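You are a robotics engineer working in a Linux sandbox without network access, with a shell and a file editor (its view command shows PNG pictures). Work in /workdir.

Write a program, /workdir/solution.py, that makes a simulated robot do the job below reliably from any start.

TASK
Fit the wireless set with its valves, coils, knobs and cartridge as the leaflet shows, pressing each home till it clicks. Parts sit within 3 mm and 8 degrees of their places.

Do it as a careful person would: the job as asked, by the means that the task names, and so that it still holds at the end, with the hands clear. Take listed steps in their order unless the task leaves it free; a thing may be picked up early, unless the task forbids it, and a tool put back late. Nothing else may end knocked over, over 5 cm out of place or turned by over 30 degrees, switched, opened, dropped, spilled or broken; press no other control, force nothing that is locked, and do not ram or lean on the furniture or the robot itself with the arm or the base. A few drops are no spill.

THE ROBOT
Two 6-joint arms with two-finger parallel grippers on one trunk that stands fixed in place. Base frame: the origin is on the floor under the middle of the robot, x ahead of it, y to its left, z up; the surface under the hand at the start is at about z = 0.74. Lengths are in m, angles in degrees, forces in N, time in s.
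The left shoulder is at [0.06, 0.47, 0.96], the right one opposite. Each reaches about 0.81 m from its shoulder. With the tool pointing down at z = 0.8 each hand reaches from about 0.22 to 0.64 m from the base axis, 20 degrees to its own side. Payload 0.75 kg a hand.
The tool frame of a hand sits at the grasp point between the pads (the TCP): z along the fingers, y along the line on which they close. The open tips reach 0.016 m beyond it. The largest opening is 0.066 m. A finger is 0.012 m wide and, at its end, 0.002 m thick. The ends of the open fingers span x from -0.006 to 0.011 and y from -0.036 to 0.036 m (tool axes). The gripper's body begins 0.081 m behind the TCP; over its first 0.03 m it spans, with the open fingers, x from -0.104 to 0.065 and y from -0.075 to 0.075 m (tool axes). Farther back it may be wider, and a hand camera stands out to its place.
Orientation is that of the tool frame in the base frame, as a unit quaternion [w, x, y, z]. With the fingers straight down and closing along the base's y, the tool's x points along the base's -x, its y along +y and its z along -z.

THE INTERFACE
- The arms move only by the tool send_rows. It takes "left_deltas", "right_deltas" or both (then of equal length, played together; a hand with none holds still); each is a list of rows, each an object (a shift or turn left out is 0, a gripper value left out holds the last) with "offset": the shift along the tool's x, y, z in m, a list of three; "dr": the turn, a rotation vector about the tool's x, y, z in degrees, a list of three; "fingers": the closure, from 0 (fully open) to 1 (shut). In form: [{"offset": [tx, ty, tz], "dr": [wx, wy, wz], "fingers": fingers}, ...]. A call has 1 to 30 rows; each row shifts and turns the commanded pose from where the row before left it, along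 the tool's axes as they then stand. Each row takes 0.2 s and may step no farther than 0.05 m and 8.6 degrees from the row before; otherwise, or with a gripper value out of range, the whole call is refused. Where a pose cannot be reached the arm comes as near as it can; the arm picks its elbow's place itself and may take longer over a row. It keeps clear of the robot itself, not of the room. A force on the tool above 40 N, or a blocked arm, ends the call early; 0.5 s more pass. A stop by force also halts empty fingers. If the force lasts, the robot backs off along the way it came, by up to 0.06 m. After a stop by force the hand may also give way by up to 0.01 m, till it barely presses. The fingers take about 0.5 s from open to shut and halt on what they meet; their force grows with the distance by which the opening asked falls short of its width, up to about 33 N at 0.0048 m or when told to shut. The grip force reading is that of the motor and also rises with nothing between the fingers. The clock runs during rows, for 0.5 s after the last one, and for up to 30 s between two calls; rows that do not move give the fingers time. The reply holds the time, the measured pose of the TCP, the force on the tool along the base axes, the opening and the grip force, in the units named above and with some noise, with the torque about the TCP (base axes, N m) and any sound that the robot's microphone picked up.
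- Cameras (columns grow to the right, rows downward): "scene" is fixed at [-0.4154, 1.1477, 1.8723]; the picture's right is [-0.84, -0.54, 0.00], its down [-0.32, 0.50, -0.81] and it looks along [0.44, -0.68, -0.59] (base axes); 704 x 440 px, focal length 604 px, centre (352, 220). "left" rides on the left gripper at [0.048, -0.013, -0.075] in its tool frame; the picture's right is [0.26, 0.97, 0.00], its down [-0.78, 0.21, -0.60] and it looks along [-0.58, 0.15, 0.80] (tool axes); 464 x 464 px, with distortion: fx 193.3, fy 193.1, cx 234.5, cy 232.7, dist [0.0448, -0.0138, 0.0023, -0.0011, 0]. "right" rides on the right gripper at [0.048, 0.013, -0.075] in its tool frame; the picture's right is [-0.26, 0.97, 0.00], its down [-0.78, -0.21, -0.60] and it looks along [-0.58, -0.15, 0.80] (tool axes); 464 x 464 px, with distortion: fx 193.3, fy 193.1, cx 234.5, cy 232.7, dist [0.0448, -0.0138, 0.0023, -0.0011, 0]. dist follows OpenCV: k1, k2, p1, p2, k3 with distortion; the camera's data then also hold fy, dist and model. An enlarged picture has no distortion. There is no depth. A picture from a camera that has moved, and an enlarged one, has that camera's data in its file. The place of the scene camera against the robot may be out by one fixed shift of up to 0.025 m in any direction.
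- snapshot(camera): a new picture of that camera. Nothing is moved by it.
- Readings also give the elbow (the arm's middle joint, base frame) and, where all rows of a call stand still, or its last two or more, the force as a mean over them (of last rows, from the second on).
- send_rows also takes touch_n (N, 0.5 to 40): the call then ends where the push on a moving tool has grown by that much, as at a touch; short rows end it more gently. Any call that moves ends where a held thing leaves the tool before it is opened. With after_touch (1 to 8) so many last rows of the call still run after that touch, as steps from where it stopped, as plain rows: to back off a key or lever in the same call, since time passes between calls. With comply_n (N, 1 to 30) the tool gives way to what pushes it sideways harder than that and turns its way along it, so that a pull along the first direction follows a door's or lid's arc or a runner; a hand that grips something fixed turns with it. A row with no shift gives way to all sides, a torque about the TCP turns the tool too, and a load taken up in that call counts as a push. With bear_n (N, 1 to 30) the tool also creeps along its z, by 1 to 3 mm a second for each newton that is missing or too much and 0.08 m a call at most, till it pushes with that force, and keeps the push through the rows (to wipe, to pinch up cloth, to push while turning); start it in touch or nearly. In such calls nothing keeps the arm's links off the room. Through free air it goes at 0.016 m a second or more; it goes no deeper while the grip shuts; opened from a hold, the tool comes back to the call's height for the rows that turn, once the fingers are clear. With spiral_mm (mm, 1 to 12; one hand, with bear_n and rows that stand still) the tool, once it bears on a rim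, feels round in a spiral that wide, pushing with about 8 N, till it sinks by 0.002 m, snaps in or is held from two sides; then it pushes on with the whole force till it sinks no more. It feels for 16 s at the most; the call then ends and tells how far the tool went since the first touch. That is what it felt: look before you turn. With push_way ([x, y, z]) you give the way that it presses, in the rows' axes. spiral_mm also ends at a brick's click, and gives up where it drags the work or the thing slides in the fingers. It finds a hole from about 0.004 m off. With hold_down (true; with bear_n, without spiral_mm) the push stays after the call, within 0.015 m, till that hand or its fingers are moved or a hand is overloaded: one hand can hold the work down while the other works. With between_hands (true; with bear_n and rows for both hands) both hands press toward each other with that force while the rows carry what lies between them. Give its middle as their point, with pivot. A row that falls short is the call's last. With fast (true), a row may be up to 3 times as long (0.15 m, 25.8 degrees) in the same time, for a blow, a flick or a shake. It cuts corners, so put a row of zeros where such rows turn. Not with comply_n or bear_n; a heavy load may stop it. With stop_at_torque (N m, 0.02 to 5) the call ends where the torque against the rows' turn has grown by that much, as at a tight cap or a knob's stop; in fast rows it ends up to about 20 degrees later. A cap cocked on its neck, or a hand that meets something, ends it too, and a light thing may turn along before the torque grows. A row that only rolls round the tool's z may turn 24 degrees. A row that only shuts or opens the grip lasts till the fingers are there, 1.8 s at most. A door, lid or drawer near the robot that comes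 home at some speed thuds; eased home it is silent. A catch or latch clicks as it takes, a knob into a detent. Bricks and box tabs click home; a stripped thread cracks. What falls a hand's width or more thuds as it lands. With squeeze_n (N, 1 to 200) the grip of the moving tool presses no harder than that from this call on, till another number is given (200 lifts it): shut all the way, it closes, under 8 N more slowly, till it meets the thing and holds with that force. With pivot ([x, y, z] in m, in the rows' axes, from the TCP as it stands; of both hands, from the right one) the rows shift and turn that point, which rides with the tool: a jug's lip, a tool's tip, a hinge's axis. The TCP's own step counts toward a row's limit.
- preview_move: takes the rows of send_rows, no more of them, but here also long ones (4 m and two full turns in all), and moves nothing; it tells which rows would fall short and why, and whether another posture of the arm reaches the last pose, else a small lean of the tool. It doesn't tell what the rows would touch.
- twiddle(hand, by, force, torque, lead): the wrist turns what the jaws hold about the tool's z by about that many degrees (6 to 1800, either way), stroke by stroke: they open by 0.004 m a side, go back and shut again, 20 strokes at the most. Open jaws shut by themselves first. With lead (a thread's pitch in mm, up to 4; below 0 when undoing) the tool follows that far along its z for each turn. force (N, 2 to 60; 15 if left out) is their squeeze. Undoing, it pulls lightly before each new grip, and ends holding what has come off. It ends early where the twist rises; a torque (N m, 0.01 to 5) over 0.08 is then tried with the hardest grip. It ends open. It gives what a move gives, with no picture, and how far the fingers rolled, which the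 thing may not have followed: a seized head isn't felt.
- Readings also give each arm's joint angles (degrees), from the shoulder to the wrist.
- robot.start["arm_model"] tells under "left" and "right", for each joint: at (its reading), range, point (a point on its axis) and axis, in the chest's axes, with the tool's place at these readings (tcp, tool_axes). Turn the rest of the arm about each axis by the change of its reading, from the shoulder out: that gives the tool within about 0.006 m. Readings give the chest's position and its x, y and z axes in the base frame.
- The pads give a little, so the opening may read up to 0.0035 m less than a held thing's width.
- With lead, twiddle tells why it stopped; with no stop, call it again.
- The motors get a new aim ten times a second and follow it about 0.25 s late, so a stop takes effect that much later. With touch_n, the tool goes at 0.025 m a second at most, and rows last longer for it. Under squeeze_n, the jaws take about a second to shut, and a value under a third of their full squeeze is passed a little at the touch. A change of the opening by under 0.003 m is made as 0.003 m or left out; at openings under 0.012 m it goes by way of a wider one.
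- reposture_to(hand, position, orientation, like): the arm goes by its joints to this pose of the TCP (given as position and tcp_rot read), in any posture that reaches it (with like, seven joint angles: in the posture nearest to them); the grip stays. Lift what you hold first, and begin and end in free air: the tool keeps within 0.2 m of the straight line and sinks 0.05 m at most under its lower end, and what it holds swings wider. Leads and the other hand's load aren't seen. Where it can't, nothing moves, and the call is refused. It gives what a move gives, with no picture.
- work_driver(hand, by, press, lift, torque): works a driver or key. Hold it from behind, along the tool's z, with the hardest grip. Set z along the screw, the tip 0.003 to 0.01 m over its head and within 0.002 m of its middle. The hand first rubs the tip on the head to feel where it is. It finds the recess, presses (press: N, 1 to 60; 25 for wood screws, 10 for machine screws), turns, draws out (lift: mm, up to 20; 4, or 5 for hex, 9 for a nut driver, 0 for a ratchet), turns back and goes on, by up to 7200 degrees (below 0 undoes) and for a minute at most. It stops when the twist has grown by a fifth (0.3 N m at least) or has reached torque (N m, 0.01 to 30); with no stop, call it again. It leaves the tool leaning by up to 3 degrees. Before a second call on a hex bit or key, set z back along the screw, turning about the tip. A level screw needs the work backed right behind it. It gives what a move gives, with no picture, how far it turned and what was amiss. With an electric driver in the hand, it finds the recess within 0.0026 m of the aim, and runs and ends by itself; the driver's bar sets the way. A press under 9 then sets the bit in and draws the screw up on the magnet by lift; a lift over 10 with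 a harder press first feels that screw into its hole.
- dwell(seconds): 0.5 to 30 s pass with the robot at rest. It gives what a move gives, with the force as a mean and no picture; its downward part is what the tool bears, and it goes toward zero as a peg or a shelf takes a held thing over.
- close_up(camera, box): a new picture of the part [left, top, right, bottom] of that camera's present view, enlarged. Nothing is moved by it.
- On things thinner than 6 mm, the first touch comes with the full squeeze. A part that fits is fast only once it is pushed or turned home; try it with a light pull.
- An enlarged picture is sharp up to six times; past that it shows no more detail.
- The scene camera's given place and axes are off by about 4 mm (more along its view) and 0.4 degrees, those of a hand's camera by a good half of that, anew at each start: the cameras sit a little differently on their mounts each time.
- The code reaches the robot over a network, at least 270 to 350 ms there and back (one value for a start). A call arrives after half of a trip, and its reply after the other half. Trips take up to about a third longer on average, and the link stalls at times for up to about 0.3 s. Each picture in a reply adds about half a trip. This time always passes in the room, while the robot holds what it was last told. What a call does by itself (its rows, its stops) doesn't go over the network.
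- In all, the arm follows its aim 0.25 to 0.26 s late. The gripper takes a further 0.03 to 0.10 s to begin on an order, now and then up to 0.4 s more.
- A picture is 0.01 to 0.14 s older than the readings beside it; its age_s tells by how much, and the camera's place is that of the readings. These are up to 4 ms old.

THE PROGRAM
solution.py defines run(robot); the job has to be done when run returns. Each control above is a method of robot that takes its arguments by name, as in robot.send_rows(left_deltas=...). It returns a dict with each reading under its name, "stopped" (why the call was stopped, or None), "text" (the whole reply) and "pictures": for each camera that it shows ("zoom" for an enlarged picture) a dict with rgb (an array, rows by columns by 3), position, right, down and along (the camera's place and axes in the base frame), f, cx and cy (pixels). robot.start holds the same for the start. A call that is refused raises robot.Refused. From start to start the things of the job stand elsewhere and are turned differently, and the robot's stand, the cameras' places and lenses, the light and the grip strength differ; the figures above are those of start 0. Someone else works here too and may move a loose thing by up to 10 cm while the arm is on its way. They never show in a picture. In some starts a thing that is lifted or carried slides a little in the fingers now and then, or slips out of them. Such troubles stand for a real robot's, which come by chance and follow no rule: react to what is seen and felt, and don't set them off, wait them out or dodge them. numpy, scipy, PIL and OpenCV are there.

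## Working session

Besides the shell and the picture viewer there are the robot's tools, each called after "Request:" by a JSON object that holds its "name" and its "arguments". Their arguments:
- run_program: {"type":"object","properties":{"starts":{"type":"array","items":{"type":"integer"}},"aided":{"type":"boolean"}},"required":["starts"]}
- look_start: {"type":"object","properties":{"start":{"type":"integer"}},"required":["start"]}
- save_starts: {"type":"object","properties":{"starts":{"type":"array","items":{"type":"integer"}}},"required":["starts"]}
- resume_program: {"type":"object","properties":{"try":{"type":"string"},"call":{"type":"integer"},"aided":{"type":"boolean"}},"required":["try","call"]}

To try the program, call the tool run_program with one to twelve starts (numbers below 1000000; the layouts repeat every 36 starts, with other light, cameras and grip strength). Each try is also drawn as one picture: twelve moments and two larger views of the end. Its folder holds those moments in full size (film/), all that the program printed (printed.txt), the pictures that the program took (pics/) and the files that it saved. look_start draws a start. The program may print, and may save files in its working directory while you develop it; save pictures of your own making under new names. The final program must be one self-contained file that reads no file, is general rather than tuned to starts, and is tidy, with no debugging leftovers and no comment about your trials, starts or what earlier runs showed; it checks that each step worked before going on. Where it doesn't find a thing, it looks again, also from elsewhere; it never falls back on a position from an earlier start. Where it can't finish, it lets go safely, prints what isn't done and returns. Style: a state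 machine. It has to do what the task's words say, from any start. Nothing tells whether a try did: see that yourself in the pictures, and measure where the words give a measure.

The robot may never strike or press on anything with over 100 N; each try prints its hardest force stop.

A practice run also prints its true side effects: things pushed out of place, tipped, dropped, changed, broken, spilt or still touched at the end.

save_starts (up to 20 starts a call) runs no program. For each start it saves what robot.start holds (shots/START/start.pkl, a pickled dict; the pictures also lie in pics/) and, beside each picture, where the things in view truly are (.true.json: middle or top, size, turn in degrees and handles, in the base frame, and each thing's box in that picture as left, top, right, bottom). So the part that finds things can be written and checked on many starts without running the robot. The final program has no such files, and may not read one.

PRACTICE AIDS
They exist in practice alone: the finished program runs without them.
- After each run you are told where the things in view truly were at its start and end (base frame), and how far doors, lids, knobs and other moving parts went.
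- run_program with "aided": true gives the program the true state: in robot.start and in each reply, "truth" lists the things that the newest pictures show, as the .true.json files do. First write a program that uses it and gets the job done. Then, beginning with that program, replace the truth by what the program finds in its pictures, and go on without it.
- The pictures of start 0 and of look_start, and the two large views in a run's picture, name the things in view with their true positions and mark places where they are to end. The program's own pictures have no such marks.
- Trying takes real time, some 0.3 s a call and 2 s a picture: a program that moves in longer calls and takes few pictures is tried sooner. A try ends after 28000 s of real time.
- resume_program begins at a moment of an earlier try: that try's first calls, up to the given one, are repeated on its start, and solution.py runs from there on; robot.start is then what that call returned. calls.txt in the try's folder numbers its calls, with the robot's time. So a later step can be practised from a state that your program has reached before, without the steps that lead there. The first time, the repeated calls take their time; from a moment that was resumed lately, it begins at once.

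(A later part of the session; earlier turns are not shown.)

```bash
cd /workdir && cat src/c_models.py src/d_arm.py
```

```text
# ---------------------------------------------------------------- what things look like (mm)

PANEL_Z, SOCKET_Z = 66, 78
COIL_SOCKETS = {"red coil": (-152, 45), "green coil": (-103, 45)}
VALVE_SOCKETS = [(-20, 50), (55, 50), (130, 50)]
SPINDLES = [(-105, -45), (105, -45)]
CLIPS = (0, -45)
COIL_PINS = [(0, -9), (0, 9)]
VALVE_PINS = [(x, y) for x in (-7, 7) for y in (-7, 7)]


def socket_solids(at, half, pins, colour):
    x, y = at
    body = box((x - half[0], x + half[0]), (y - half[1], y + half[1]), (PANEL_Z, SOCKET_Z))
    return [(body, colour, 1)] + [(dot((x + a, y + b), 2.1, SOCKET_Z), HOLE, 1) for a, b in pins]


def set_shape():
    solids = [(box((-190, 190), (-105, 105), (0, 8)), BROWN, 0), (box((-184, 184), (-99, 99), (8, 64)), BROWN, 0),
              (box((-177.7, 177.7), (-92.7, 92.7), (PANEL_Z - 0.1, PANEL_Z)), PANEL, 0.3)]
    solids += socket_solids(COIL_SOCKETS["red coil"], (11, 19), COIL_PINS, RED)
    solids += socket_solids(COIL_SOCKETS["green coil"], (11, 19), COIL_PINS, GREEN)
    for at in VALVE_SOCKETS:
        solids += socket_solids(at, (18, 18), VALVE_PINS, IVORY)
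    for x, y in SPINDLES:
        solids += [(decal([(x - 4.5, -6.6), (x + 4.5, -6.6), (x, -14.5)], PANEL_Z), IVORY, 1),
                   (lathe([(9, PANEL_Z), (9, 68.2)], (x, y)), BRASS, 0.5),
                   (lathe([(3, 68.2), (3, 85), (1.6, 88)], (x, y), 12), BRASS, 0.5)]
    clip = [box((14.6, 22.7), (-9.8, 9.8), (PANEL_Z, 69.6)), box((24.6, 26.4), (-5.6, 5.6), (PANEL_Z, 76.8)),
            box((15.8, 21.4), (6.45, 9.35), (69.6, 76.1)), box((15.8, 21.4), (-9.35, -6.45), (69.6, 76.1))]
    return Shape(solids + [(points * (side, 1, 1) + (*CLIPS, 0), BRASS, 0.5) for points in clip for side in (-1, 1)])


def pin_solids(pins, length):
    return [(lathe([(0.5, -length), (1.7, 3 - length), (1.7, 0)], at, 10), BRASS, 1) for at in pins]


def valve_shape():
    return Shape(pin_solids(VALVE_PINS, 12) + [
        (lathe([(14.9, 0), (14.9, 21)], sides=32), BROWN, 1),
        (lathe([(12.5, 21), (18.5, 48), (19, 55), (14.5, 71.5)]), GLASS, 0.3),
        (lathe([(14.5, 71.5), (11.5, 81), (5, 87.5)]), STEEL, 0.1)])


def coil_shape(colour):
    ring = np.stack(np.split(lathe([(r, x) for r in (13.1, 26.8) for x in (-8, 8)], (0, 41.5), 24, 0), 4), 1)
    return Shape(pin_solids(COIL_PINS, 12.5) + [(box((-7.8, 7.8), (-16.5, 16.5), (0, 17.2)), BLACK, 1)]
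                 + [(np.vstack([ring[k - 1], ring[k]]), colour, 1) for k in range(24)])


def knob_shape():
    ticks = [decal([(r, w) for r in (22.6 if k % 3 else 21, 26.5) for w in (-0.5, 0.5)], 4) @ rot(2, k * 10 * DEG).T
             for k in range(36)]
    return Shape([(lathe([(28, 0), (28, 4)], sides=36), BLACK, 1), (lathe([(15.3, 4), (15.3, 23)]), BLACK, 1)]
                 + [(tick, IVORY, 0.4) for tick in ticks])


def cartridge_shape():
    return Shape([(lathe([(5.4, -14.4), (5.4, 14.4)], axis=0), YELLOW, 1)]
                 + [(lathe([(6, 14.4 * side), (6, 23 * side)], axis=0), STEEL, 0.6) for side in (-1, 1)])


def block_shape(length, breadth, height):
    return Shape([(box((-length / 2, length / 2), (-breadth / 2, breadth / 2), (0, height)), PINE, 1)])


def gripper_shape(width):
    """Everything of the hand that may hide things from its camera."""
    half = width / 2 / MM
    sections = [(17, (-6.5, 6.5), 0, 2.5), (-25, (-19, 16), 3.6, 15), (-54, (-30, 28), 6.2, 27), (-80, (-22, 22), 9, 29)]
    fingers = [np.concatenate([box(x, (side * (half + inner), side * (half + outer)), (z,))
                               for z, x, inner, outer in sections]) for side in (-1, 1)]
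    return Shape([(points, BLACK, 0) for points in fingers + [box((-36, 24), (-77, 77), (-140, -79))]])


# ---------------------------------------------------------------- kinds of things

DOWN = np.diag([-1.0, 1.0, -1.0])


def slab(x, y, z):
    """A box as an obstacle: its pose, half sizes and corner radius."""
    low, high = np.array([x, y, z], float).T * MM
    return pose(p=(low + high) / 2), (high - low) / 2, 0.0


def drum(radius, span, at=(0, 0), axis=2):
    """A cylinder as an obstacle."""
    T = pose(np.roll(np.eye(3), axis + 1, 0), np.roll([*at, np.mean(span)], axis + 1) * MM)
    return T, np.array([0, 0, np.ptp(span) / 2]) * MM, radius * MM


def turns(axis, degrees):
    return rot(axis, np.asarray(degrees, float) * DEG)


def combined(*factors):
    """All products of one turn from each factor."""
    product = np.eye(3)[None]
    for factor in factors:
        product = (product[:, None] @ np.reshape(factor, (1, -1, 3, 3))).reshape(-1, 3, 3)
    return product


def rim(half_x, half_y, z):
    """Points along the sides of a rectangle."""
    t = np.linspace(-0.9, 0.9, 5)
    return np.vstack([box(t * half_x, (-half_y, half_y), (z,)), box((-half_x, half_x), t * half_y, (z,))])


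class Kind:
    """What one kind of thing looks like and how much room it takes.

    probes are groups of points with the colours that they should show, the most telling group first;
    lying are the turns in which it usually lies, apart from its heading.
    """

    def __init__(self, name, shape, bulk, probes, headings, count=1, lying=np.eye(3), pitch=8 * MM):
        self.name, self.shape, self.bulk, self.count, self.pitch = name, shape, bulk, count, pitch
        self.probes = [(names, np.asarray(points, float) * MM) for names, points in probes]
        self.lying, self.headings = np.reshape(lying, (-1, 3, 3)), turns(2, headings)
        self.envelope = Shape([(shape.corners / MM, BLACK, 0)])
        self.middle = (shape.corners.min(0) + shape.corners.max(0)) / 2
        self.size = 2 * norm(shape.corners - self.middle).max()
        self.spins = np.eye(3)[None]

    def resting(self, R, floor=TABLE_Z):
        """Poses with these turns that touch the floor, with the middle over the origin."""
        lowest = (self.shape.corners @ R[..., 2, :, None])[..., 0].min(-1)
        return pose(R, np.concatenate([-(R @ self.middle)[..., :2], (floor - lowest)[..., None]], -1))


class Part(Kind):
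    """A kind that goes into the set.

    seats are its places (mm), entered straight down over the length travel; symmetry are the turns that leave it
    the same; spins are turns that only its small features tell apart; grips list (turn of the tool, held point,
    its depth along the fingers, the width there, cost at the seat); balls cover it while it is carried.
    """

    def __init__(self, *basics, seats, travel, symmetry, spins, odd, grips, balls, tip=0, push_width=0, **options):
        super().__init__(*basics, pitch=4 * MM, **options)
        self.seats, self.travel = pose(p=np.array(seats) * MM), travel * MM
        self.tip, self.top, self.push_width = tip * MM * UP, self.shape.corners[:, 2].max() * UP, push_width * MM
        self.symmetry, self.spins, self.odd, self.balls = pose(symmetry), spins, odd, np.array(balls, float) * MM
        R, point, depth, width, cost = (np.array(column, float) for column in zip(*grips))
        self.grips = self.symmetry[:, None] @ pose(R, (point - R[..., 2] * depth[:, None]) * MM)
        self.widths, self.costs = width * MM, cost


def leaning(lean, R=np.eye(3)):
    return R @ rot(1, -lean * DEG) @ DOWN


def carrying(R=np.eye(3)):
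    """Turns of the tool over a part that lies on its side, with the camera at either end."""
    return [leaning(lean, R) @ rot(2, half_turn) for lean in (50, 70, 90, 110, 130) for half_turn in (0, np.pi)]


def block_kind(name, length, breadth, height):
    x, y = length / 2, breadth / 2
    return Kind(name, block_shape(length, breadth, height), [slab((-x, x), (-y, y), (0, height))],
                [("pine", rim(x - 6, y - 6, height)), ("wood", rim(x + 12, y + 12, height / 2))], range(0, 180, 6),
                pitch=np.clip(breadth / 9, 4, 8) * MM)


def coil_kind(name, colour):
    return Part(name, coil_shape(colour), [drum(26.8, (-9, 9), (0, 41.5), 0), slab((-8, 8), (-16, 16), (-8, 16))],
                [(name.split()[0], lathe([(20, 0)], (0, 41.5), 12, 0)), ("grey", box((-3,), (-10, 0, 10), (4, 10))),
                 ("wood pine", lathe([(37, 0)], (0, 41.5), 10, 0)[:5])],
                range(0, 360, 12), lying=turns(1, 91), seats=[(*COIL_SOCKETS[name], SOCKET_Z)], travel=11.3, tip=-11.3,
                symmetry=turns(2, (0, 180)), spins=np.eye(3)[None],
                odd=combined(turns(1, (0, 25, 50, 70)), turns(0, range(-90, 91, 30))),
                grips=[(leaning(lean, turns(0, swing)), (-2, 0, 41.5), 10, 51, (abs(lean - 50) + abs(swing)) / 60)
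                       for lean in (10, 25, 40, 50, 60, 70, 80) for swing in (-33, 0, 33)]
                + [(R, (-2, 0, 41.5), 10, 51, np.inf) for swing in (-33, 0, 33) for R in carrying(turns(0, swing))]
                + [(R, (-1, 0, 8), 10, 32, np.inf) for R in carrying()],
                balls=[(0, y, z, 12) for y, z in ((-8, 0), (8, 0), (-14, 30), (14, 30), (-14, 52), (14, 52))])


RADIO = Kind("set", set_shape(),
             [slab((-190, 190), (-105, 105), (0, 8)), slab((-184, 184), (-99, 99), (0, PANEL_Z)),
              slab((-163, -92), (26, 64), (0, SOCKET_Z))]
             + [slab((x - 18, x + 18), (y - 18, y + 18), (0, SOCKET_Z)) for x, y in VALVE_SOCKETS]
             + [drum(3, (0, 88), at) for at in SPINDLES] + [slab(x, (-55, -35), (0, 77)) for x in ((-26, -15), (15, 26))],
             [("red", box((-157, -147), (33, 45, 57), (SOCKET_Z,))), ("green", box((-108, -98), (33, 45, 57), (SOCKET_Z,))),
              ("white", box((-30, -10, 45, 65, 120, 140), (38, 62), (SOCKET_Z,))),
              ("grey", box((-160, -65, 17, 92, 163), (-70, 5, 80), (PANEL_Z,)))], range(0, 360, 3), pitch=6 * MM)

LEAFLET = Kind("leaflet", Shape([(box((0, 190), (-210, 210), (0,)).tolist() + [(141, -210, 265), (141, 210, 265)], IVORY, 1)]),
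               [(pose(rot(1, 28 * DEG), np.array([141, 0, 95]) * MM), np.array([80, 212, 150]) * MM, 0.0)],
               [("white grey", box((8, 16), np.linspace(-195, 195, 9), (20,))),
                ("wood pine", box((-14,), np.linspace(-195, 195, 9), (0,))),
                ("wood pine", box((0, 15), (-228, 228), (0,)))], range(-18, 19, 2))

BLOCKS = [block_kind("coil block", 150, 80, 25), block_kind("valve block", 210, 70, 25),
          block_kind("cartridge rest", 50, 30, 12)]

CARTRIDGE = Part("cartridge", cartridge_shape(), [drum(6, (-23, 23), axis=0)],
                 [("yellow", box((-10, -5, 0, 5, 10), (-1.5, 1.5), (0,))), ("grey white", box((-18, 18), (-1, 1), (1,))),
                  ("wood pine", box((-18, 0, 18), (-14, 14), (0,)))],
                 range(0, 180, 10), seats=[(*CLIPS, 76)], travel=6, push_width=4,
                 symmetry=combined(turns(2, (0, 180)), turns(0, range(0, 360, 15))), spins=np.eye(3)[None],
                 odd=turns(1, (-30, -15, 0, 15, 30, 90)),
                 grips=[(leaning(lean), (0, 0, 0), 12.5, 11, abs(lean) / 50) for lean in (-15, 0, 15, 25)]
                 + [(leaning(lean), (0, 0, 0), 14, 11, np.inf) for lean in (-30, 40)],
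                 balls=[(x, 0, 0, 6) for x in (-18, 0, 18)])

KNOB = Part("knob", knob_shape(), [drum(28, (0, 4)), drum(15.5, (0, 23))],
            [("grey white", np.vstack([lathe([(r, 4)], sides=r // 2) for r in (10, 20)])),
             ("wood pine", lathe([(37, 2)], sides=14))],
            [0], count=2, seats=[(*at, 69) for at in SPINDLES], travel=14,
            symmetry=turns(2, range(0, 360, 15)), spins=turns(2, range(-14, 15, 2)),
            odd=turns(1, (0, 20, 40, 65, 90, 124, 180)),
            grips=[(leaning(lean), (0, 0, 14), 9, 30.5, abs(lean - 10) / 60) for lean in range(-20, 51, 10)],
            balls=[(*point[:2], 4, 7) for point in lathe([(22, 0)], sides=8)])

VALVE = Part("valve", valve_shape(), [drum(10, (-12, 0)), drum(15, (0, 84)), drum(19, (42, 64))],
             [("brown", box((0,), (-7, 0, 7), (5, 10, 16))), ("grey white", box((0,), (-6, 6), (32, 43, 54, 65, 76))),
              ("wood pine", box((8,), (-31, 31), (5, 30, 55, 80)))],
             range(0, 360, 10), count=3, lying=combined(turns(1, 86), turns(2, (0, 30, 60))), seats=[(*at, SOCKET_Z) for at in VALVE_SOCKETS],
             travel=11.3, tip=-11.3, push_width=8, symmetry=turns(2, range(0, 360, 90)), spins=turns(2, range(-45, 45, 6)),
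             odd=turns(1, (0, 30, 55, 86, 120)),
             grips=[(leaning(lean, turns(2, spin)), (0, 0, 53), 6, 38, abs(lean - 50) / 60)
                    for lean in (40, 50, 60, 70, 80) for spin in range(0, 90, 10)]
             + [(R, (0, 0, z), 8, width, np.inf) for z, width in ((53, 38), (12, 30))
                for spin in range(0, 90, 15) for R in carrying(turns(2, spin))],
             balls=[(0, 0, -3, 11), (0, 0, 12, 16), (0, 0, 50, 19), (0, 0, 73, 15)])

STEPS = [[CARTRIDGE], [KNOB], [coil_kind("red coil", RED), coil_kind("green coil", GREEN)], [VALVE]]
PARTS = [kind for step in STEPS for kind in step]
KINDS = [RADIO, LEAFLET] + BLOCKS + PARTS


# ---------------------------------------------------------------- one arm

class Trouble(Exception):
    """A step did not work; the state machine looks again and retries."""


OPEN = 66 * MM
ROW_TIME = 0.2
FAST, SLOW, CREEP = 0.16, 0.06, 0.015
SAG = np.array([0, -0.6, -0.7, 0, -0.3, 0]) * DEG
FRICTION = np.array([0.22, 0.58, 0.37, 0.11, 0.08, 0.2]) * DEG
STIFFNESS = np.array([55, 265, 227, 70, 90, 10.4])
HARD_LOW = np.array([-170, -100, 15, -174, 6, -174]) * DEG
HARD_HIGH = np.array([170, 69.5, 175, 174, 125, 174]) * DEG


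class Arm:
    """Moves by joint angles. q are true angles: the readings plus the errors that calibration has found."""

    def __init__(self, robot, side):
        sign = 1 if side == "right" else -1
        self.robot, self.side = robot, side
        self.shoulder = np.array([0.06, -0.47 * sign, 0.96])
        self.signs = np.array([sign, 1, 1, sign, 1, sign])
        self.nominal_mount = pose(rot(2, (90 + 14.85 * sign) * DEG) @ rot(0, -36.65 * DEG),
                                  np.array([47.7, 12.7 * sign, -75]) * MM)
        self.errors = np.zeros(12)
        self.sounds = []
        self.note(robot.start)
        droop = self.read[1] + self.read[2] + self.read[4] - np.pi
        self.aim = self.read - np.clip(droop, 0, 2 * DEG) * SAG / SAG.sum()
        self.lead = SAG.copy()

    def note(self, reply):
        """Take the readings over; the position refines the rounded joint angles."""
        q = np.delete(reply[self.side + "_joint angles"], 2) * DEG * self.signs
        J = self.jacobian(q)[:3]
        miss = reply[self.side + "_position"] - forward(self.shoulder, q)[:3, 3]
        self.read = q + J.T @ np.linalg.solve(J @ J.T + 0.01 * np.eye(3), miss)
        self.width, self.time = reply[self.side + "_width"], reply["time"]
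        self.force = np.array(reply.get(self.side + "_mean force", reply[self.side + "_wrist_force"]))

    def jacobian(self, q, point=None):
        T, elbow, wrist, axes = links(self.shoulder, q)
        pivots = np.array([self.shoulder, self.shoulder, elbow, wrist, wrist, wrist])
        return np.c_[np.cross(axes, (T[:3, 3] if point is None else point) - pivots), axes].T

    @property
    def q(self):
        return self.read + self.errors[:6]

    @property
    def tool(self):
        return forward(self.shoulder, self.q)

    @property
    def mount(self):
        return self.nominal_mount @ from_step(self.errors[6:])

    def camera(self, read, errors):
        return forward(self.shoulder, read + errors[:6]) @ self.nominal_mount @ from_step(errors[6:])

    @property
    def clicked(self):
        return any("snap" in sound or "click" in sound for sound in self.sounds)

    def call(self, control, **arguments):
        try:
            reply = control(**arguments)
        except self.robot.Refused as refusal:
            raise Trouble(f"a call was refused: {refusal}") from None
        self.sounds += [line for line in reply["text"].splitlines() if line.startswith("heard")]
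        return reply

    def send(self, rows, **options):
        reply = self.call(self.robot.send_rows, **{self.side + "_deltas": rows}, **options)
        self.note(reply)
        if reply["stopped"] or "out of reach" in reply["text"]:
            self.aim = self.read.copy()
            raise Trouble(f"the {self.side} arm was stopped: {reply['stopped'] or 'out of reach'}")

    def play(self, aims):
        """One row for each set of joint aims."""
        aims = np.clip(aims, HARD_LOW, HARD_HIGH)
        for first in range(0, len(aims), 30):
            poses = forward(self.shoulder, np.vstack([self.aim, aims[first:first + 30]]))
            self.aim = aims[first:first + 30][-1]
            self.send([{"offset": step[:3].tolist(), "dr": (step[3:] / DEG).tolist()}
                       for step in to_step(inverse(poses[:-1]) @ poses[1:])])

    def glide(self, path, speed=FAST):
        """Follow a path of joint angles from here, leading each joint by its sag and friction."""
        corners = np.vstack([self.q, path])
        fine = np.concatenate([np.linspace(a, b, 20, endpoint=False) for a, b in zip(corners, corners[1:])]
                              + [corners[-1:]])
        poses = forward(self.shoulder, fine)
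        steps = to_step(inverse(poses[:-1]) @ poses[1:])
        turn = np.maximum(norm(steps[:, 3:]), np.abs(np.diff(fine, axis=0)).max(1))
        rows = np.r_[0, np.cumsum(np.maximum(norm(steps[:, :3]), turn * 0.28) / (speed * ROW_TIME) + 1e-9)]
        count = int(np.ceil(rows[-1]))
        marks = np.r_[0, 0.4, np.arange(1, count), count - 0.4, count] * rows[-1] / count
        points = np.stack([np.interp(marks, rows, angles) for angles in fine.T], 1)
        way = np.diff(points, axis=0)
        way = np.clip(way / np.maximum(0.1 * np.abs(way).max(1, keepdims=True), 1e-9), -1, 1)
        aims = points[1:] - self.errors[:6] + self.lead + FRICTION * way
        self.play(np.vstack([aims, aims[-1]]))
        self.learn(way[-1] * (np.abs(way[-1]) == 1) * (np.abs(corners[-1] - corners[-2]) > 2 * FRICTION))

    def learn(self, way):
        """Update the sag: a joint that has just turned this way trails its aim by its friction."""
        trail = self.aim - self.read
        lead = np.where(way != 0, trail - way * FRICTION, np.clip(self.lead, trail - FRICTION, trail + FRICTION))
        self.lead = np.clip(lead, SAG - 1.5 * DEG, SAG + 1.5 * DEG)

    def steer(self, point, goal, free=True):
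        """Shift a point of the hand (tool frame) to the goal.

        The commanded turn stays as it is, since the motors follow pure shifts best; friction is allowed for.
        """
        start, here = self.read.copy(), apply(self.tool, point)
        J, spread = self.jacobian(self.q, here)[:3], np.linalg.inv(self.jacobian(self.aim))[:, :3]
        by = np.zeros(3)
        for _ in range(150):
            pull = self.aim + spread @ by - self.lead - start
            turn = pull - np.clip(pull, -FRICTION, FRICTION)
            by += 0.5 * (goal - here - J @ turn)
        rows = int(np.ceil(norm(goal - here) / (SLOW * ROW_TIME)))
        aims = solve(self.shoulder, moved(forward(self.shoulder, self.aim), np.outer(np.arange(1, rows + 1) / rows, by)))
        if not np.isfinite(aims).all() or norm(by) > norm(goal - here) + 0.03:
            raise Trouble(f"the {self.side} arm cannot reach there")
        self.play(np.vstack([aims, aims[-1]]))
        if free:
            self.learn(np.sign(turn) * ((self.read - start) * np.sign(turn) > 0.06 * DEG))
        return apply(self.tool, point) - goal

    def slant(self):
        """A sideways part for a descent, such that all big joints keep turning and their friction is known."""
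        sides = 0.35 * rot(2, np.arange(0, 360, 10) * DEG)[:, 0]
        rates = (UP + sides) @ np.linalg.inv(self.jacobian(self.q))[:3, :3].T
        return sides[np.argmax(np.min(np.abs(rates) * (1, 1, 0.7), 1))]

    def press(self, point, force):
        """Push straight down at a point of the hand: each joint's aim leads by its share of the force."""
        give = self.jacobian(self.q, apply(self.tool, point))[:3].T @ (-force * UP) / STIFFNESS
        aim = self.read + self.lead + give + np.clip(give, -FRICTION, FRICTION)
        self.play(np.vstack([np.linspace(self.aim, aim, 4)[1:], aim, aim]))

    def ease_off(self, height):
        """Stop pressing and go straight up."""
        self.press(np.zeros(3), 0)
        self.steer(np.zeros(3), self.tool[:3, 3] + height * UP)

    def rise(self, height):
        """Go up, or as much up as the joints allow."""
        if height:
            step = np.linalg.lstsq(np.vstack([self.jacobian(self.q) * np.repeat([1, 0.2], 3)[:, None], 0.02 * np.eye(6)]),
                                   np.r_[height * UP, np.zeros(9)], rcond=None)[0]
            self.glide([self.q + step], SLOW)

    def joints_for(self, T):
        q = solve(self.shoulder, T)
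        if not np.all((q - self.errors[:6] > HARD_LOW) & (q - self.errors[:6] < HARD_HIGH)):
            raise Trouble(f"the {self.side} arm cannot reach there")
        return q

    def straight(self, T, speed=SLOW):
        self.glide(self.joints_for(between(self.tool, T, np.linspace(0, 1, 7)[1:])), speed)

    def grip(self, width, **options):
        self.send([{"fingers": float(np.clip(1 - width / OPEN, 0, 1))}], **options)

    def look(self, at=None, size=0.0):
        """The camera's whole view, or an enlarged one of that size round a point."""
        camera, frame = self.camera(self.read, self.errors), np.array([0, 0, 464, 464])
        if at is not None:
            spot = apply(inverse(camera), at)
            half = np.clip(193 * size / 2 / max(spot[2], 0.03), 39, 232)
            middle = np.clip(232 + 193 * spot[:2] / max(spot[2], 0.03), half, 464 - half)
            frame = np.r_[middle - half, middle + half].round()
        view = View(self.call(self.robot.close_up, camera=self.side, box=[int(n) for n in frame])["pictures"]["zoom"])
        view.T, view.arm, view.read, view.width = camera, self, self.read.copy(), self.width
        return view


class Calibration:
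    """The arms' joint and camera errors and the set's place, from all sightings of the set."""

    ARM_DOUBT = np.r_[np.array([1.5, 1.5, 1.5, 3, 2, 3]) * DEG, [2 * MM] * 3, [0.25 * DEG] * 3]
    MODEL_DOUBT = np.r_[[0.8 * MM] * 3, [0.2 * DEG] * 3]

    def __init__(self, arms):
        self.arms, self.sightings, self.places = arms, [], []

    @staticmethod
    def standing(place):
        return pose(rot(2, place[..., 2]), place * (1, 1, 0) + TABLE_Z * UP)

    @property
    def T(self):
        return self.standing(self.places[-1])

    def add(self, view, fit, set_moved=False):
        if set_moved or not self.places:
            self.places.append(np.r_[fit.T[:2, 3], heading(fit.T[:3, 0])])
        camera = inverse(fit.T) @ view.T
        R, p = camera[:3, :3], camera[:3, 3]
        carry = np.block([[R, np.cross(p, R.T).T], [np.zeros((3, 3)), R]]) * self.MODEL_DOUBT
        whiten = np.linalg.inv(np.linalg.cholesky(np.linalg.inv(fit.stiffness) + carry @ carry.T))
        self.sightings.append((self.arms.index(view.arm), len(self.places) - 1, view.read, inverse(camera), whiten))
        which, place, read, seen, whiten = (np.array(column) for column in zip(*self.sightings))

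        def residuals(x):
            errors = x[:24].reshape(2, 12)
            cameras = np.stack([arm.camera(read, e) for arm, e in zip(self.arms, errors)])[which, np.arange(len(read))]
            miss = to_step(inverse(self.standing(x[24:].reshape(-1, 3)[place])) @ cameras @ seen)
            miss = (whiten @ miss[..., None])[..., 0]
            miss /= (1 + (norm(miss)[:, None] / 5) ** 2) ** 0.3
            return np.r_[miss.ravel(), (errors / self.ARM_DOUBT).ravel()]

        x = least_squares(residuals, np.concatenate([arm.errors for arm in self.arms] + self.places),
                          x_scale=0.01, max_nfev=30).x
        self.arms[0].errors, self.arms[1].errors, self.places = x[:12], x[12:24], list(x[24:].reshape(-1, 3))
```

```bash
cd /workdir && cat src/e_find.py src/e_scene.py
```

```text
# ---------------------------------------------------------------- finding things in pictures

def colour_score(view, kind, poses, hidden):
    """How well the kind's probes show their colours at these poses, and the share of each group that is in sight."""
    score, sight = 1.0, []
    for names, points in kind.probes:
        values = view.read_off(np.where(hidden, np.nan, view.likeness(names)), apply(poses, points))
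        seen = np.isfinite(values).mean(-1)
        score = score * (np.nan_to_num(values).mean(-1) + 0.5 * (1 - seen))
        sight.append(seen)
    return score ** (1 / len(kind.probes)), np.array(sight)


def candidates(view, kind, hidden, area, odd=False, floor=TABLE_Z):
    """Poses within the area (x0, x1, y0, y1) at which the colours suggest a thing of this kind, best first."""
    names, points = kind.probes[0]
    rests = kind.resting(combined(turns(2, range(0, 360, 20)), kind.odd) if odd else kind.headings @ kind.lying[0], floor)
    keys = apply(rests, points.mean(0))
    grid = np.stack(np.meshgrid(np.arange(*area[:2], kind.pitch), np.arange(*area[2:], kind.pitch), [0]), -1)[:, :, 0]
    key_colour = np.nan_to_num(view.read_off(view.likeness(names) * ~hidden, grid + keys[:, 2].mean() * UP))
    seeds = grid[ndimage.uniform_filter(key_colour, int(25 * MM / kind.pitch) | 1) > 0.18]
    seeds = seeds[::1 + len(seeds) * len(rests) // 150000]
    poses = moved(rests, seeds[:, None] - keys * (1, 1, 0)).reshape(-1, 4, 4)
    score, sight = colour_score(view, kind, poses, hidden)
    good = np.flatnonzero((score > (0.45 if odd else 0.6)) & (sight.min(0) > 0.3))
    poses, found = poses[good[np.argsort(-score[good])]], []
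    while len(poses) and len(found) <= kind.count:
        found.append(poses[0])
        poses = poses[norm(apply(poses, kind.middle) - apply(poses[0], kind.middle)) > 0.35 * kind.size]
    return found


def level_frame(kind, T):
    """Upright axes at the thing's middle, with x along its own z axis if that lies flat."""
    along = T[:3, 2] if abs(T[2, 2]) < 0.8 else T[:3, 0]
    return pose(rot(2, heading(along)), apply(T, kind.middle))


def merit(fit):
    return fit.support * min(fit.count / 60, 1)


def match(views, kind, guess, spread, others, frame=None):
    """A kind's pose in views taken from one place; spread is the doubt of the guess along and about frame."""
    frame, spread = level_frame(kind, guess) if frame is None else frame, np.array(spread) * np.repeat([MM, DEG], 3)
    start = seek(views[0], kind.shape, guess, spread, others, frame)[0]
    fit = Fit(views, kind.shape, guess, spread, others, 0.3 * spread[:3].max(), frame, start)
    if len(kind.spins) > 1:
        spins = pose(kind.spins)
        outlines = [Edges(views[-1], kind.shape, fit.T @ spin, others) for spin in spins]
        spin = spins[np.argmax([np.sum(e.agreement(e.pixels(fit.T @ spin), 1.4) - 0.3) if len(e.points) > 3 else 0
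                                for e, spin in zip(outlines, spins)])]
        guess, fit.T = guess @ spin, fit.T @ spin
    return Fit(views, kind.shape, guess, spread, others, 0.15 * spread[:3].max(), frame, fit.T)


# ---------------------------------------------------------------- what is where

class Thing:
    """Its pose is kept against what it was seen from or is fixed to, so that it gains from later calibration."""

    def __init__(self, kind):
        self.kind, self.range, self.merit, self.seat = kind, np.inf, 0.0, None

    def fix(self, base, T):
        self.base, self.local = base, inverse(base()) @ T

    def sighted(self, view, fit):
        self.fix(lambda: view.arm.camera(view.read, view.arm.errors), fit.T)
        self.range, self.merit = norm(self.middle - view.T[:3, 3]), merit(fit)

    @property
    def T(self):
        return self.base() @ self.local

    @property
    def middle(self):
        return apply(self.T, self.kind.middle)

    def yields_to(self, other):
        """Whether this is a poorer reading of the same spot."""
        inside = np.abs(apply(inverse(other.T), self.middle) - other.kind.middle) < np.ptp(other.kind.shape.corners, axis=0) / 2
        rivals = self.kind is other.kind or self.kind in BLOCKS and other.kind in BLOCKS
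        return rivals and not self.seat and self.merit < other.merit and inside[:2 if self.kind in BLOCKS else 3].all()


class Seat:
    """A place in the set for one part."""

    def __init__(self, kind, local):
        self.kind, self.local, self.thing = kind, local, None
        self.clicked, self.home, self.pushes, self.penalty = False, False, 0, 0.0


class Scene:
    """The set, the table's bounds (near, far, right, left) and the things found so far."""

    def __init__(self, arms):
        self.calibration, self.things = Calibration(arms), []
        self.seats = [Seat(kind, local) for kind in PARTS for local in kind.seats]
        self.bounds = np.array([0.17, 0.83, -0.75, 0.5])

    def place_of(self, seat):
        return self.calibration.T @ seat.local

    def next_seats(self):
        """The unfinished seats of the leaflet's first unfinished step."""
        steps = ([seat for seat in self.seats if seat.kind in step and not seat.home] for step in STEPS)
        return next((seats for seats in steps if seats), [])

    def put(self, thing, seat, offset):
        """Note that a part stands in this seat."""
        thing.base, thing.local = lambda: self.calibration.T, seat.local @ offset
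        thing.seat, seat.thing = seat, thing

    def loose(self, kind):
        return [thing for thing in self.things if thing.kind is kind and thing.seat is None]

    def bodies(self, without=None):
        return ([(RADIO, self.calibration.T)] if self.calibration.places else []) + [
            (thing.kind, thing.T) for thing in self.things if thing is not without]

    def room(self, without=None, filled=()):
        return Room(self.bodies(without) + [(seat.kind, self.place_of(seat)) for seat in filled], self.bounds)

    def others(self, view, without=None, radio=None):
        """The shapes that may hide something in this view or lie behind it; radio is where the view shows the set."""
        amend = np.eye(4) if radio is None else radio @ inverse(self.calibration.T)
        return [(gripper_shape(view.width), view.T @ inverse(view.arm.mount))] + [
            (kind.shape, amend @ T) for kind, T in self.bodies(without) if kind is not without]

    def hidden(self, view, kinds):
        """The pixels taken up by the hand, the seated parts and all things of these kinds."""
        return view.covered(self.others(view)[:1] + [(kind.envelope, T) for kind, T in self.bodies() if kind in kinds]
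                            + [(thing.kind.envelope, thing.T) for thing in self.things if thing.seat])

    def fit_set(self, views, guess, doubt):
        """The set's pose in views taken from one place, from a guess that is good to doubt (mm)."""
        others = self.others(views[0], RADIO)
        seen = Edges(views[0], RADIO.shape, guess, others).points
        frame = guess @ pose(p=seen.mean(0) if len(seen) else RADIO.middle)
        return match(views, RADIO, guess, doubt * np.array([1, 1, 0.7, 0.2, 0.2, 0.25]), others, frame)

    def calibrate(self, views, fit):
        arm, T = views[0].arm, fit.T
        jump = norm(apply(T, RADIO.middle) - apply(self.calibration.T, RADIO.middle)) if self.calibration.places else 0
        fit = Fit(views, RADIO.shape, T, [0.03] * 3 + [0.1] * 3, self.others(views[0], RADIO), 1.5 * MM)
        self.calibration.add(views[0], fit, set_moved=arm.errors.any() and jump > 30 * MM)
        for view in views:
            view.T = arm.camera(view.read, arm.errors)

    def sight_set(self, view):
        """Find the set in a whole view, if it shows, and calibrate on it."""
        hidden, fits = self.hidden(view, ()), []
        if self.calibration.places:
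            if colour_score(view, RADIO, self.calibration.T, hidden)[1].mean() < 0.15:
                return
            fits.append(self.fit_set([view], self.calibration.T, 10 if view.arm.errors.any() else 22))
        if not fits or fits[0].support < 0.7:
            guesses = [fit.T for fit in fits] + candidates(view, RADIO, hidden, (0.2, 0.7, -0.4, 0.3))
            fits += [self.fit_set([view], guess, 12) for guess in guesses]
        fit, views = max(fits, key=merit, default=None), [view]
        if fit and fit.support > 0.5 and fit.count > 70:
            views.append(view.arm.look(apply(fit.T, fit.edges[0].points.mean(0)), 0.3))
            fit = self.fit_set(views, fit.T, 4)
            if fit.support > 0.65:
                self.calibrate(views, fit)

    def sight_round(self, arm, point, size):
        """A whole and an enlarged view of a place on the set, and the set's pose in them."""
        views = [arm.look(), arm.look(point, size)]
        for doubt in (7, 14):
            fit = self.fit_set(views, self.calibration.T, doubt)
            say('   set', views[0].n, mm(inverse(self.calibration.T) @ fit.T), '%.2f %d' % (fit.support, fit.count))
            if fit.support > 0.6 and fit.count > 50:
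                return views, fit.T
        raise Trouble("the set is not where it was")

    def sight_edges(self, view):
        """Update those bounds of the table that this view shows."""
        lines = np.arange(0.05, 1.0, 5 * MM), np.arange(-0.85, 0.65, 5 * MM)
        grid = box(*lines, (TABLE_Z,)).reshape(len(lines[0]), -1, 3)
        wood = view.read_off(np.where(self.hidden(view, KINDS), np.nan, view.likeness("wood pine brown")), grid)
        wood[norm(grid - view.T[:3, 3]) > 0.45] = np.nan
        for k, (axis, outward, least) in enumerate(((0, -1, -0.33), (0, 1, 0.78), (1, -1, 0.55), (1, 1, 0.4))):
            seen = np.isfinite(wood).sum(1 - axis)
            share = np.where(seen > 15, np.nansum(wood, 1 - axis) / np.maximum(seen, 1), np.nan)
            step = np.nan_to_num(np.convolve(share, np.repeat([-1, 1], 4) * outward / 4, "same"))
            step *= (lines[axis] * outward > least) & (np.roll(share, -2 * outward) < 0.15)
            if step.max() > 0.5:
                self.bounds[k] = lines[axis][step.argmax()] - 2.5 * MM

    def measure(self, arm, kind, guess, thing=None, odd=False):
        """An enlarged view of a thing that lies about here, and its best fit."""
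        view = arm.look(apply(guess, kind.middle), 1.5 * kind.size + 0.02)
        tilt = 20 if odd else 8 if kind is VALVE else 2
        return view, match([view], kind, guess, (9, 9, 10 if odd else 5, tilt, tilt, 10), self.others(view, thing))

    def confirm(self, arm, thing):
        """Measure a thing anew; tells whether it is still there."""
        view, fit = self.measure(arm, thing.kind, thing.T, thing)
        if merit(fit) < 0.6:
            view, fit = max((view, fit), self.measure(arm, thing.kind, thing.T, thing, True), key=lambda pair: merit(pair[1]))
        if merit(fit) > 0.42:
            thing.sighted(view, fit)
        return merit(fit) > 0.42

    def observe(self, arm, odd=()):
        """Look from where the arm is: refit what is in sight, add what is new and forget what is gone."""
        view = arm.look()
        self.sight_set(view)
        if not arm.errors.any():
            return
        for rank, kind in enumerate(KINDS[1:], 1):
            hidden, confirmed = self.hidden(view, KINDS[:min(rank, 2)]), set()
            for guess in candidates(view, kind, hidden, self.bounds, kind in odd):
                middle = apply(guess, kind.middle)
                distance = norm(middle - view.T[:3, 3])
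                thing = next((t for t in self.loose(kind) if norm(t.middle - middle) < 0.35 * kind.size), None)
                confirmed.add(thing)
                if distance < (0.8 * thing.range if thing else 0.55) or thing and thing.merit < 0.7 and distance < 0.4:
                    zoom, fit = self.measure(arm, kind, guess, thing, kind in odd)
                    if merit(fit) > (0.8 * thing.merit if thing else 0.45):
                        thing = thing or Thing(kind)
                        thing.sighted(zoom, fit)
                        confirmed.add(thing)
                        self.things += [thing] * (thing not in self.things)
            for thing in set(self.loose(kind)) - confirmed:
                score, sight = colour_score(view, kind, thing.T, hidden)
                if sight.min() > 0.8 and score < 0.3 and norm(thing.middle - view.T[:3, 3]) < 0.3:
                    self.things.remove(thing)
        self.things = [thing for thing in self.things if not any(thing.yields_to(other) for other in self.things)]
        self.sight_edges(view)

    def free_spots(self, room, kind):
        """Resting poses for a part, well clear of everything."""
        x0, x1, y0, y1 = self.bounds + np.array([1, -1, 1, -1]) * (kind.size / 2 + 15 * MM)
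        points = box(np.arange(x0, min(x1, 0.62), 0.02), np.arange(y0, y1, 0.02), (TABLE_Z + 0.01,))
        gaps, spots = room.gaps(points) - kind.size / 2, []
        while len(points) and gaps.max() > 12 * MM and len(spots) < 50:
            spots.append(points[np.argmax(np.minimum(gaps, 0.05) - 0.1 * np.abs(points[:, 1]))] * (1, 1, 0))
            apart = norm(points[:, :2] - spots[-1][:2]) > 0.03 + 0.1 * abs(spots[-1][1])
            points, gaps = points[apart], gaps[apart]
        rests = kind.resting(combined(turns(2, range(0, 360, 30 if len(kind.headings) > 1 else 60)), kind.lying))
        return moved(rests, np.reshape(spots, (-1, 1, 3))).reshape(-1, 4, 4)
```

```bash
cd /workdir && cat src/f_plan.py
```

```text
# ---------------------------------------------------------------- planning

FINGER_BALLS = [(a * x, b * y, z, r, b) for a in (-1, 1) for b in (-1, 1) for x, y, z, r in
                [(4, 1, 14, 2), (5, 2, 9, 3), (6, 3, 3, 4), (8, 6, -10, 6), (13, 8, -25, 8), (18, 13, -45, 12), (18, 15, -65, 14)]]
BODY_BALLS = ([(x, y, -93, 13, 0) for x in (-10, 10) for y in (-64, -35, 0, 35, 64)]
              + [(x, y, z, 14, 0) for x, z in ((-64, -122), (-92, -118), (-98, -130), (-72, -138)) for y in (-13, 13)]
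              + [(54, y, -83, 16, 0) for y in (-10, 10)] + [(-6, 0, -125, 32, 0), (0, 0, -160, 38, 0), (0, 0, -200, 38, 0)])
HAND_BALLS = np.array(FINGER_BALLS + BODY_BALLS, float) * (MM, MM, MM, MM, 0.5)
HOVER = 55 * MM
TRANSFER_COST = 2.0


class Room:
    """The things and walls that the arm has to keep clear of."""

    def __init__(self, bodies, bounds):
        self.bounds = bounds
        self.solids = [(inverse(T @ where), half, radius) for kind, T in bodies for where, half, radius in kind.bulk]
        self.solids.append((shift(0.33, 0, -0.7), np.array([0.5, 1, 0.133]), 0.0))

    def gaps(self, points):
        """Distances from points to the nearest thing or wall, up to 0.1 m."""
        flat = points.reshape(-1, 3)
        gap = np.minimum(np.minimum(self.bounds[1] - flat[:, 0], flat[:, 1] - self.bounds[2]), 0.1)
        for back, half, radius in self.solids:
            over = np.abs(apply(back, flat)) - half
            near = np.flatnonzero(np.maximum(np.maximum(over[:, 0], over[:, 1]), over[:, 2]) < 0.1 + radius)
            over = over[near]
            side = norm(np.maximum(over[:, :2], 0)) + np.minimum(over[:, :2].max(1), 0) - radius
            over = np.stack([side, over[:, 2]], 1)
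            gap[near] = np.minimum(gap[near], norm(np.maximum(over, 0)) + np.minimum(over.max(1), 0))
        return gap.reshape(points.shape[:-1])

    def clearance(self, arm, q, width, load=np.zeros((0, 4))):
        """The least gap round the arm at each set of joint angles; the fingertips may come near the table."""
        T, elbow, wrist, _ = links(arm.shoulder, q)
        balls = np.vstack([HAND_BALLS[:, :4], load])
        points = np.concatenate([apply(T, balls[:, :3]), np.linspace(wrist, elbow, 5, axis=1)[:, 1:]], 1)
        points[:, :len(HAND_BALLS)] += HAND_BALLS[:, 4:] * (T[:, :3, 1] * np.reshape(width, (-1, 1)))[:, None]
        radii = np.r_[balls[:, 3], 0.035, 0.035, 0.04, 0.05]
        return (np.minimum(self.gaps(points), points[..., 2] - TABLE_Z + 6 * MM * (radii < 5 * MM)) - radii).min(1)

    def cost(self, arm, grips, width, way, lengths):
        """What speaks against reaching each of these tool poses along its way; infinite where it cannot be done."""
        q = solve(arm.shoulder, moved(grips[..., None, :, :], way[..., None, :] * np.array(lengths)[:, None]))
        margin = joint_margin(q).min(-1)
        usable = ((margin > 0) & (grips[..., 2, 2] < -0.15)
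                  & (np.nan_to_num(np.abs(np.diff(q, axis=-2))).max((-1, -2)) < 40 * DEG))
        width = np.repeat(np.broadcast_to(np.minimum(width, OPEN), usable.shape)[usable], len(lengths))
        gap = self.clearance(arm, q[usable].reshape(-1, 6), width).reshape(-1, len(lengths)).min(1)
        cost = np.full(usable.shape, np.inf)
        cost[usable] = (np.where(gap > -6 * MM, np.clip(1 - gap / (9 * MM), 0, None) ** 2 * 4, np.inf)
                        + np.clip(1 - margin[usable] / (15 * DEG), 0, None) ** 2)
        return cost

    def route(self, arm, goal, width, load=np.zeros((0, 4))):
        """Joint angles by which the arm gets to the goal, lifted on the way as far as is needed."""
        lifts = np.array([(0, a, b, 0, 0, 0) for a, b in ((0, 0), (-8, 5), (-16, 10), (-28, 20), (-45, 35))]) * DEG
        paths = np.clip([(arm.q, arm.q + a, goal + b, goal) for a in lifts for b in lifts], Q_LOW - 1, HARD_HIGH + 0.1)
        q = np.concatenate([np.linspace(paths[:, k], paths[:, k + 1], count, axis=1)
                            for k, count in enumerate((5, 24, 5))], 1)
        gap = self.clearance(arm, q.reshape(-1, 6), width, load).reshape(q.shape[:2])
        steps = np.abs(np.diff(q, axis=1)).max(-1)
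        risk = np.sum(np.clip(1 - gap[:, 1:] / (45 * MM), 0, None) ** 3 * (steps + 0.01), 1)
        return paths[np.argmin(100 * risk + steps.sum(1))][1:]


def way_up(grips):
    """The way that leads up from a grip without either finger crossing what is between them."""
    return unit(UP - grips[..., 2, 1:2] * grips[..., :3, 1])


def pick_costs(room, arm, thing):
    """For each grip, the cost of taking the thing so, and the opening to come with."""
    grips, widths = thing.T @ thing.kind.grips, thing.kind.widths
    roomy, tight = (room.cost(arm, grips, widths + 2 * slack, way_up(grips), (0, 12 * MM, 30 * MM, HOVER))
                    for slack in (9 * MM, 4 * MM))
    return (np.minimum(roomy, tight + 1) + 3 * grips[..., 2, 1] ** 2,
            np.minimum(widths + 2 * np.where(roomy <= tight + 1, 9 * MM, 4 * MM), OPEN))


def spot_costs(room, arm, grips, width):
    """The cost of taking or leaving a part with these tool poses."""
    return room.cost(arm, grips, width + 20 * MM, way_up(grips), (0, HOVER)) + 3 * grips[..., 2, 1] ** 2


def seat_costs(room, arm, grips, width):
    return room.cost(arm, grips, width + 12 * MM, UP, (0, 20 * MM, HOVER))


class Move:
    """One part to be taken by one arm, either to its seat or to a spot from which it can be taken better."""

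    def __init__(self, cost, thing, arm, index, opening, seat, spot=None):
        self.cost, self.thing, self.arm, self.opening, self.seat, self.spot = cost, thing, arm, opening, seat, spot
        self.grip, self.width = thing.kind.grips[index], thing.kind.widths[index[1]]


class Planner:
    """Chooses the next move of a step so that all its parts can still be fitted."""

    def __init__(self, scene, arms, things, seats):
        self.scene, self.arms, self.things, self.seats = scene, arms, things, seats
        self.picks = {thing: np.array([pick_costs(scene.room(without=thing), arm, thing) for arm in arms])
                      for thing in things}
        self.seatings = {}

    def seating(self, seat, filled=frozenset()):
        """For each arm and grip, the cost at this seat once the filled ones are taken."""
        if (seat, filled) not in self.seatings:
            room, kind = self.scene.room(filled=filled), seat.kind
            grips = self.scene.place_of(seat) @ kind.grips
            self.seatings[seat, filled] = np.array(
                [seat_costs(room, arm, grips, kind.widths).min(0) for arm in self.arms])[:, None] + kind.costs + seat.penalty
        return self.seatings[seat, filled]

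    def sequence(self, things, filled=frozenset()):
        """The least cost of fitting these things, and the first thing and seat of that order."""
        options = [(0.0 if not things or len(filled) == len(self.seats) else 1e4, None, None)]
        for thing in things:
            for seat in self.seats:
                if seat.kind is thing.kind and seat not in filled:
                    pick = self.picks[thing][:, 0]
                    cost = (self.seating(seat, filled) + np.minimum(pick, pick.min() + TRANSFER_COST)).min()
                    rest = self.sequence([t for t in things if t is not thing], filled | {seat})[0]
                    options.append((min(cost, 100) * (1 + 0.1 * len(things)) + rest, thing, seat))
        return min(options, key=lambda option: option[0])

    def next_move(self, begun=None):
        """The best move; grips like that of a move already begun are preferred."""
        _, thing, seat = self.sequence(self.things)
        pick, opening = self.picks[thing][:, 0], self.picks[thing][:, 1]
        if begun:
            turn = np.einsum("ij,...ij->...", begun.arm.tool[:3, :3], (thing.T @ thing.kind.grips)[..., :3, :3])
            pick += np.array([np.minimum(3 - turn, 0.2) * 4 if arm is begun.arm else 1 + 0 * turn for arm in self.arms])
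        total = pick + self.seating(seat)
        best = np.unravel_index(total.argmin(), total.shape)
        moves = [Move(total[best], thing, self.arms[best[0]], best[1:], opening[best], seat)]
        if total[best] > pick.min() + self.seating(seat).min() + TRANSFER_COST:
            moves += self.transfers(thing, seat)
        move = min(moves, key=lambda move: move.cost)
        if not np.isfinite(move.cost):
            raise Trouble(f"no way to fit the {thing.kind.name}")
        return move

    def transfers(self, thing, seat):
        """Moves that lay the thing down where a grip that suits the seat can take it."""
        kind, room = thing.kind, self.scene.room(without=thing)
        spots = self.scene.free_spots(room, kind)
        seating, onward = self.seating(seat)[:, 0], np.full(len(spots), np.inf)
        for a, g in zip(*np.unravel_index(np.argsort(seating, None)[:8], seating.shape)):
            grips = spots[:, None] @ kind.grips[:, g]
            top = grips[np.arange(len(spots)), np.argmin(grips[..., 2, 2] + np.abs(grips[..., 2, 1]), 1)]
            onward = np.minimum(onward, seating[a, g] + spot_costs(room, self.arms[a], top, kind.widths[g]))
        pick, opening = self.picks[thing][:, 0], self.picks[thing][:, 1]
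        spots, onward, moves = spots[onward < 20], onward[onward < 20], []
        for best in zip(*np.unravel_index(np.argsort(pick, None)[:16], pick.shape)):
            if np.isfinite(pick[best]) and len(spots):
                arm, grip = self.arms[best[0]], kind.grips[best[1:]]
                turned = kind.symmetry[np.argmin((spots[0] @ kind.symmetry @ grip)[:, 2, 2].round(2))]
                total = (onward + spot_costs(room, arm, spots @ turned @ grip, kind.widths[best[2]])
                         + 0.5 * norm(spots[:, :3, 3] - thing.T[:3, 3]))
                moves.append(Move(TRANSFER_COST + pick[best] + total.min(), thing, arm, best[1:], opening[best], seat,
                                  spots[total.argmin()] @ turned))
        return moves


def cheapest(arms, goals, costs_for):
    """The arm and the one of these tool poses that cost least."""
    costs = np.array([costs_for(arm) for arm in arms])
    which, index = np.unravel_index(costs.argmin(), costs.shape)
    return (arms[which], goals[index]) if np.isfinite(costs.min()) else (None, None)


def pointing(leans):
    """Turns of the tool that lean by these angles, all round."""
    return combined(turns(2, range(0, 360, 15)), [leaning(lean) for lean in leans])


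def lookout(scene, arms, point, variant):
    """An arm and tool pose from which the camera sees a point; the variants look from different sides."""
    R, room = pointing((0, 15, 30, 45, 60)), scene.room()
    goals = np.concatenate([pose(R, point - distance * R[:, :, 2]) for distance in (0.17, 0.23)])
    wish = unit(rot(2, 2.1 * variant)[0] * 0.5 * (variant > 0) - UP)
    return cheapest(arms, goals, lambda arm: room.cost(arm, goals, OPEN, UP, (-0.03, 0, 0.02)) + norm(goals[:, :3, 2] - wish)
                    + norm(goals[:, :3, 3] - point) + 0.1 * np.nan_to_num(norm(solve(arm.shoulder, goals) - PARKED)))


def push_pose(scene, arms, seat):
    """An arm and tool pose whose fingertips rest on top of the part in this seat."""
    R, place, kind = pointing((0, 10, 20, 30, 40, 50, 60)), scene.place_of(seat), seat.kind
    goals, room = place @ pose(R, kind.top - 16 * MM * R[:, :, 2]), scene.room(without=seat.thing)
    askew = 1 + R[:, 2, 2] + (2 * R[:, 0, 1] ** 2 if kind is CARTRIDGE else 0)
    arm, goal = cheapest(arms, goals, lambda arm: seat_costs(room, arm, goals, 0) + 3 * askew)
    if not arm:
        raise Trouble(f"no way to push the {kind.name}")
    return arm, goal


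def lay_pose(scene, arms, arm, thing, move):
    """The tool pose at which to let go of the held part."""
    room = scene.room(without=thing)
    spots = scene.free_spots(room, thing.kind) if move.spot is None else move.spot[None]
    goals = (spots[:, None] @ thing.kind.symmetry @ inverse(thing.local)).reshape(-1, 4, 4)
    goal = cheapest([arm], goals, lambda arm: spot_costs(room, arm, goals, move.width) + norm(goals[:, :3, 3] - thing.middle))[1]
    if goal is None:
        move.spot = None
        raise Trouble(f"no place to put the {thing.kind.name}")
    return goal
```

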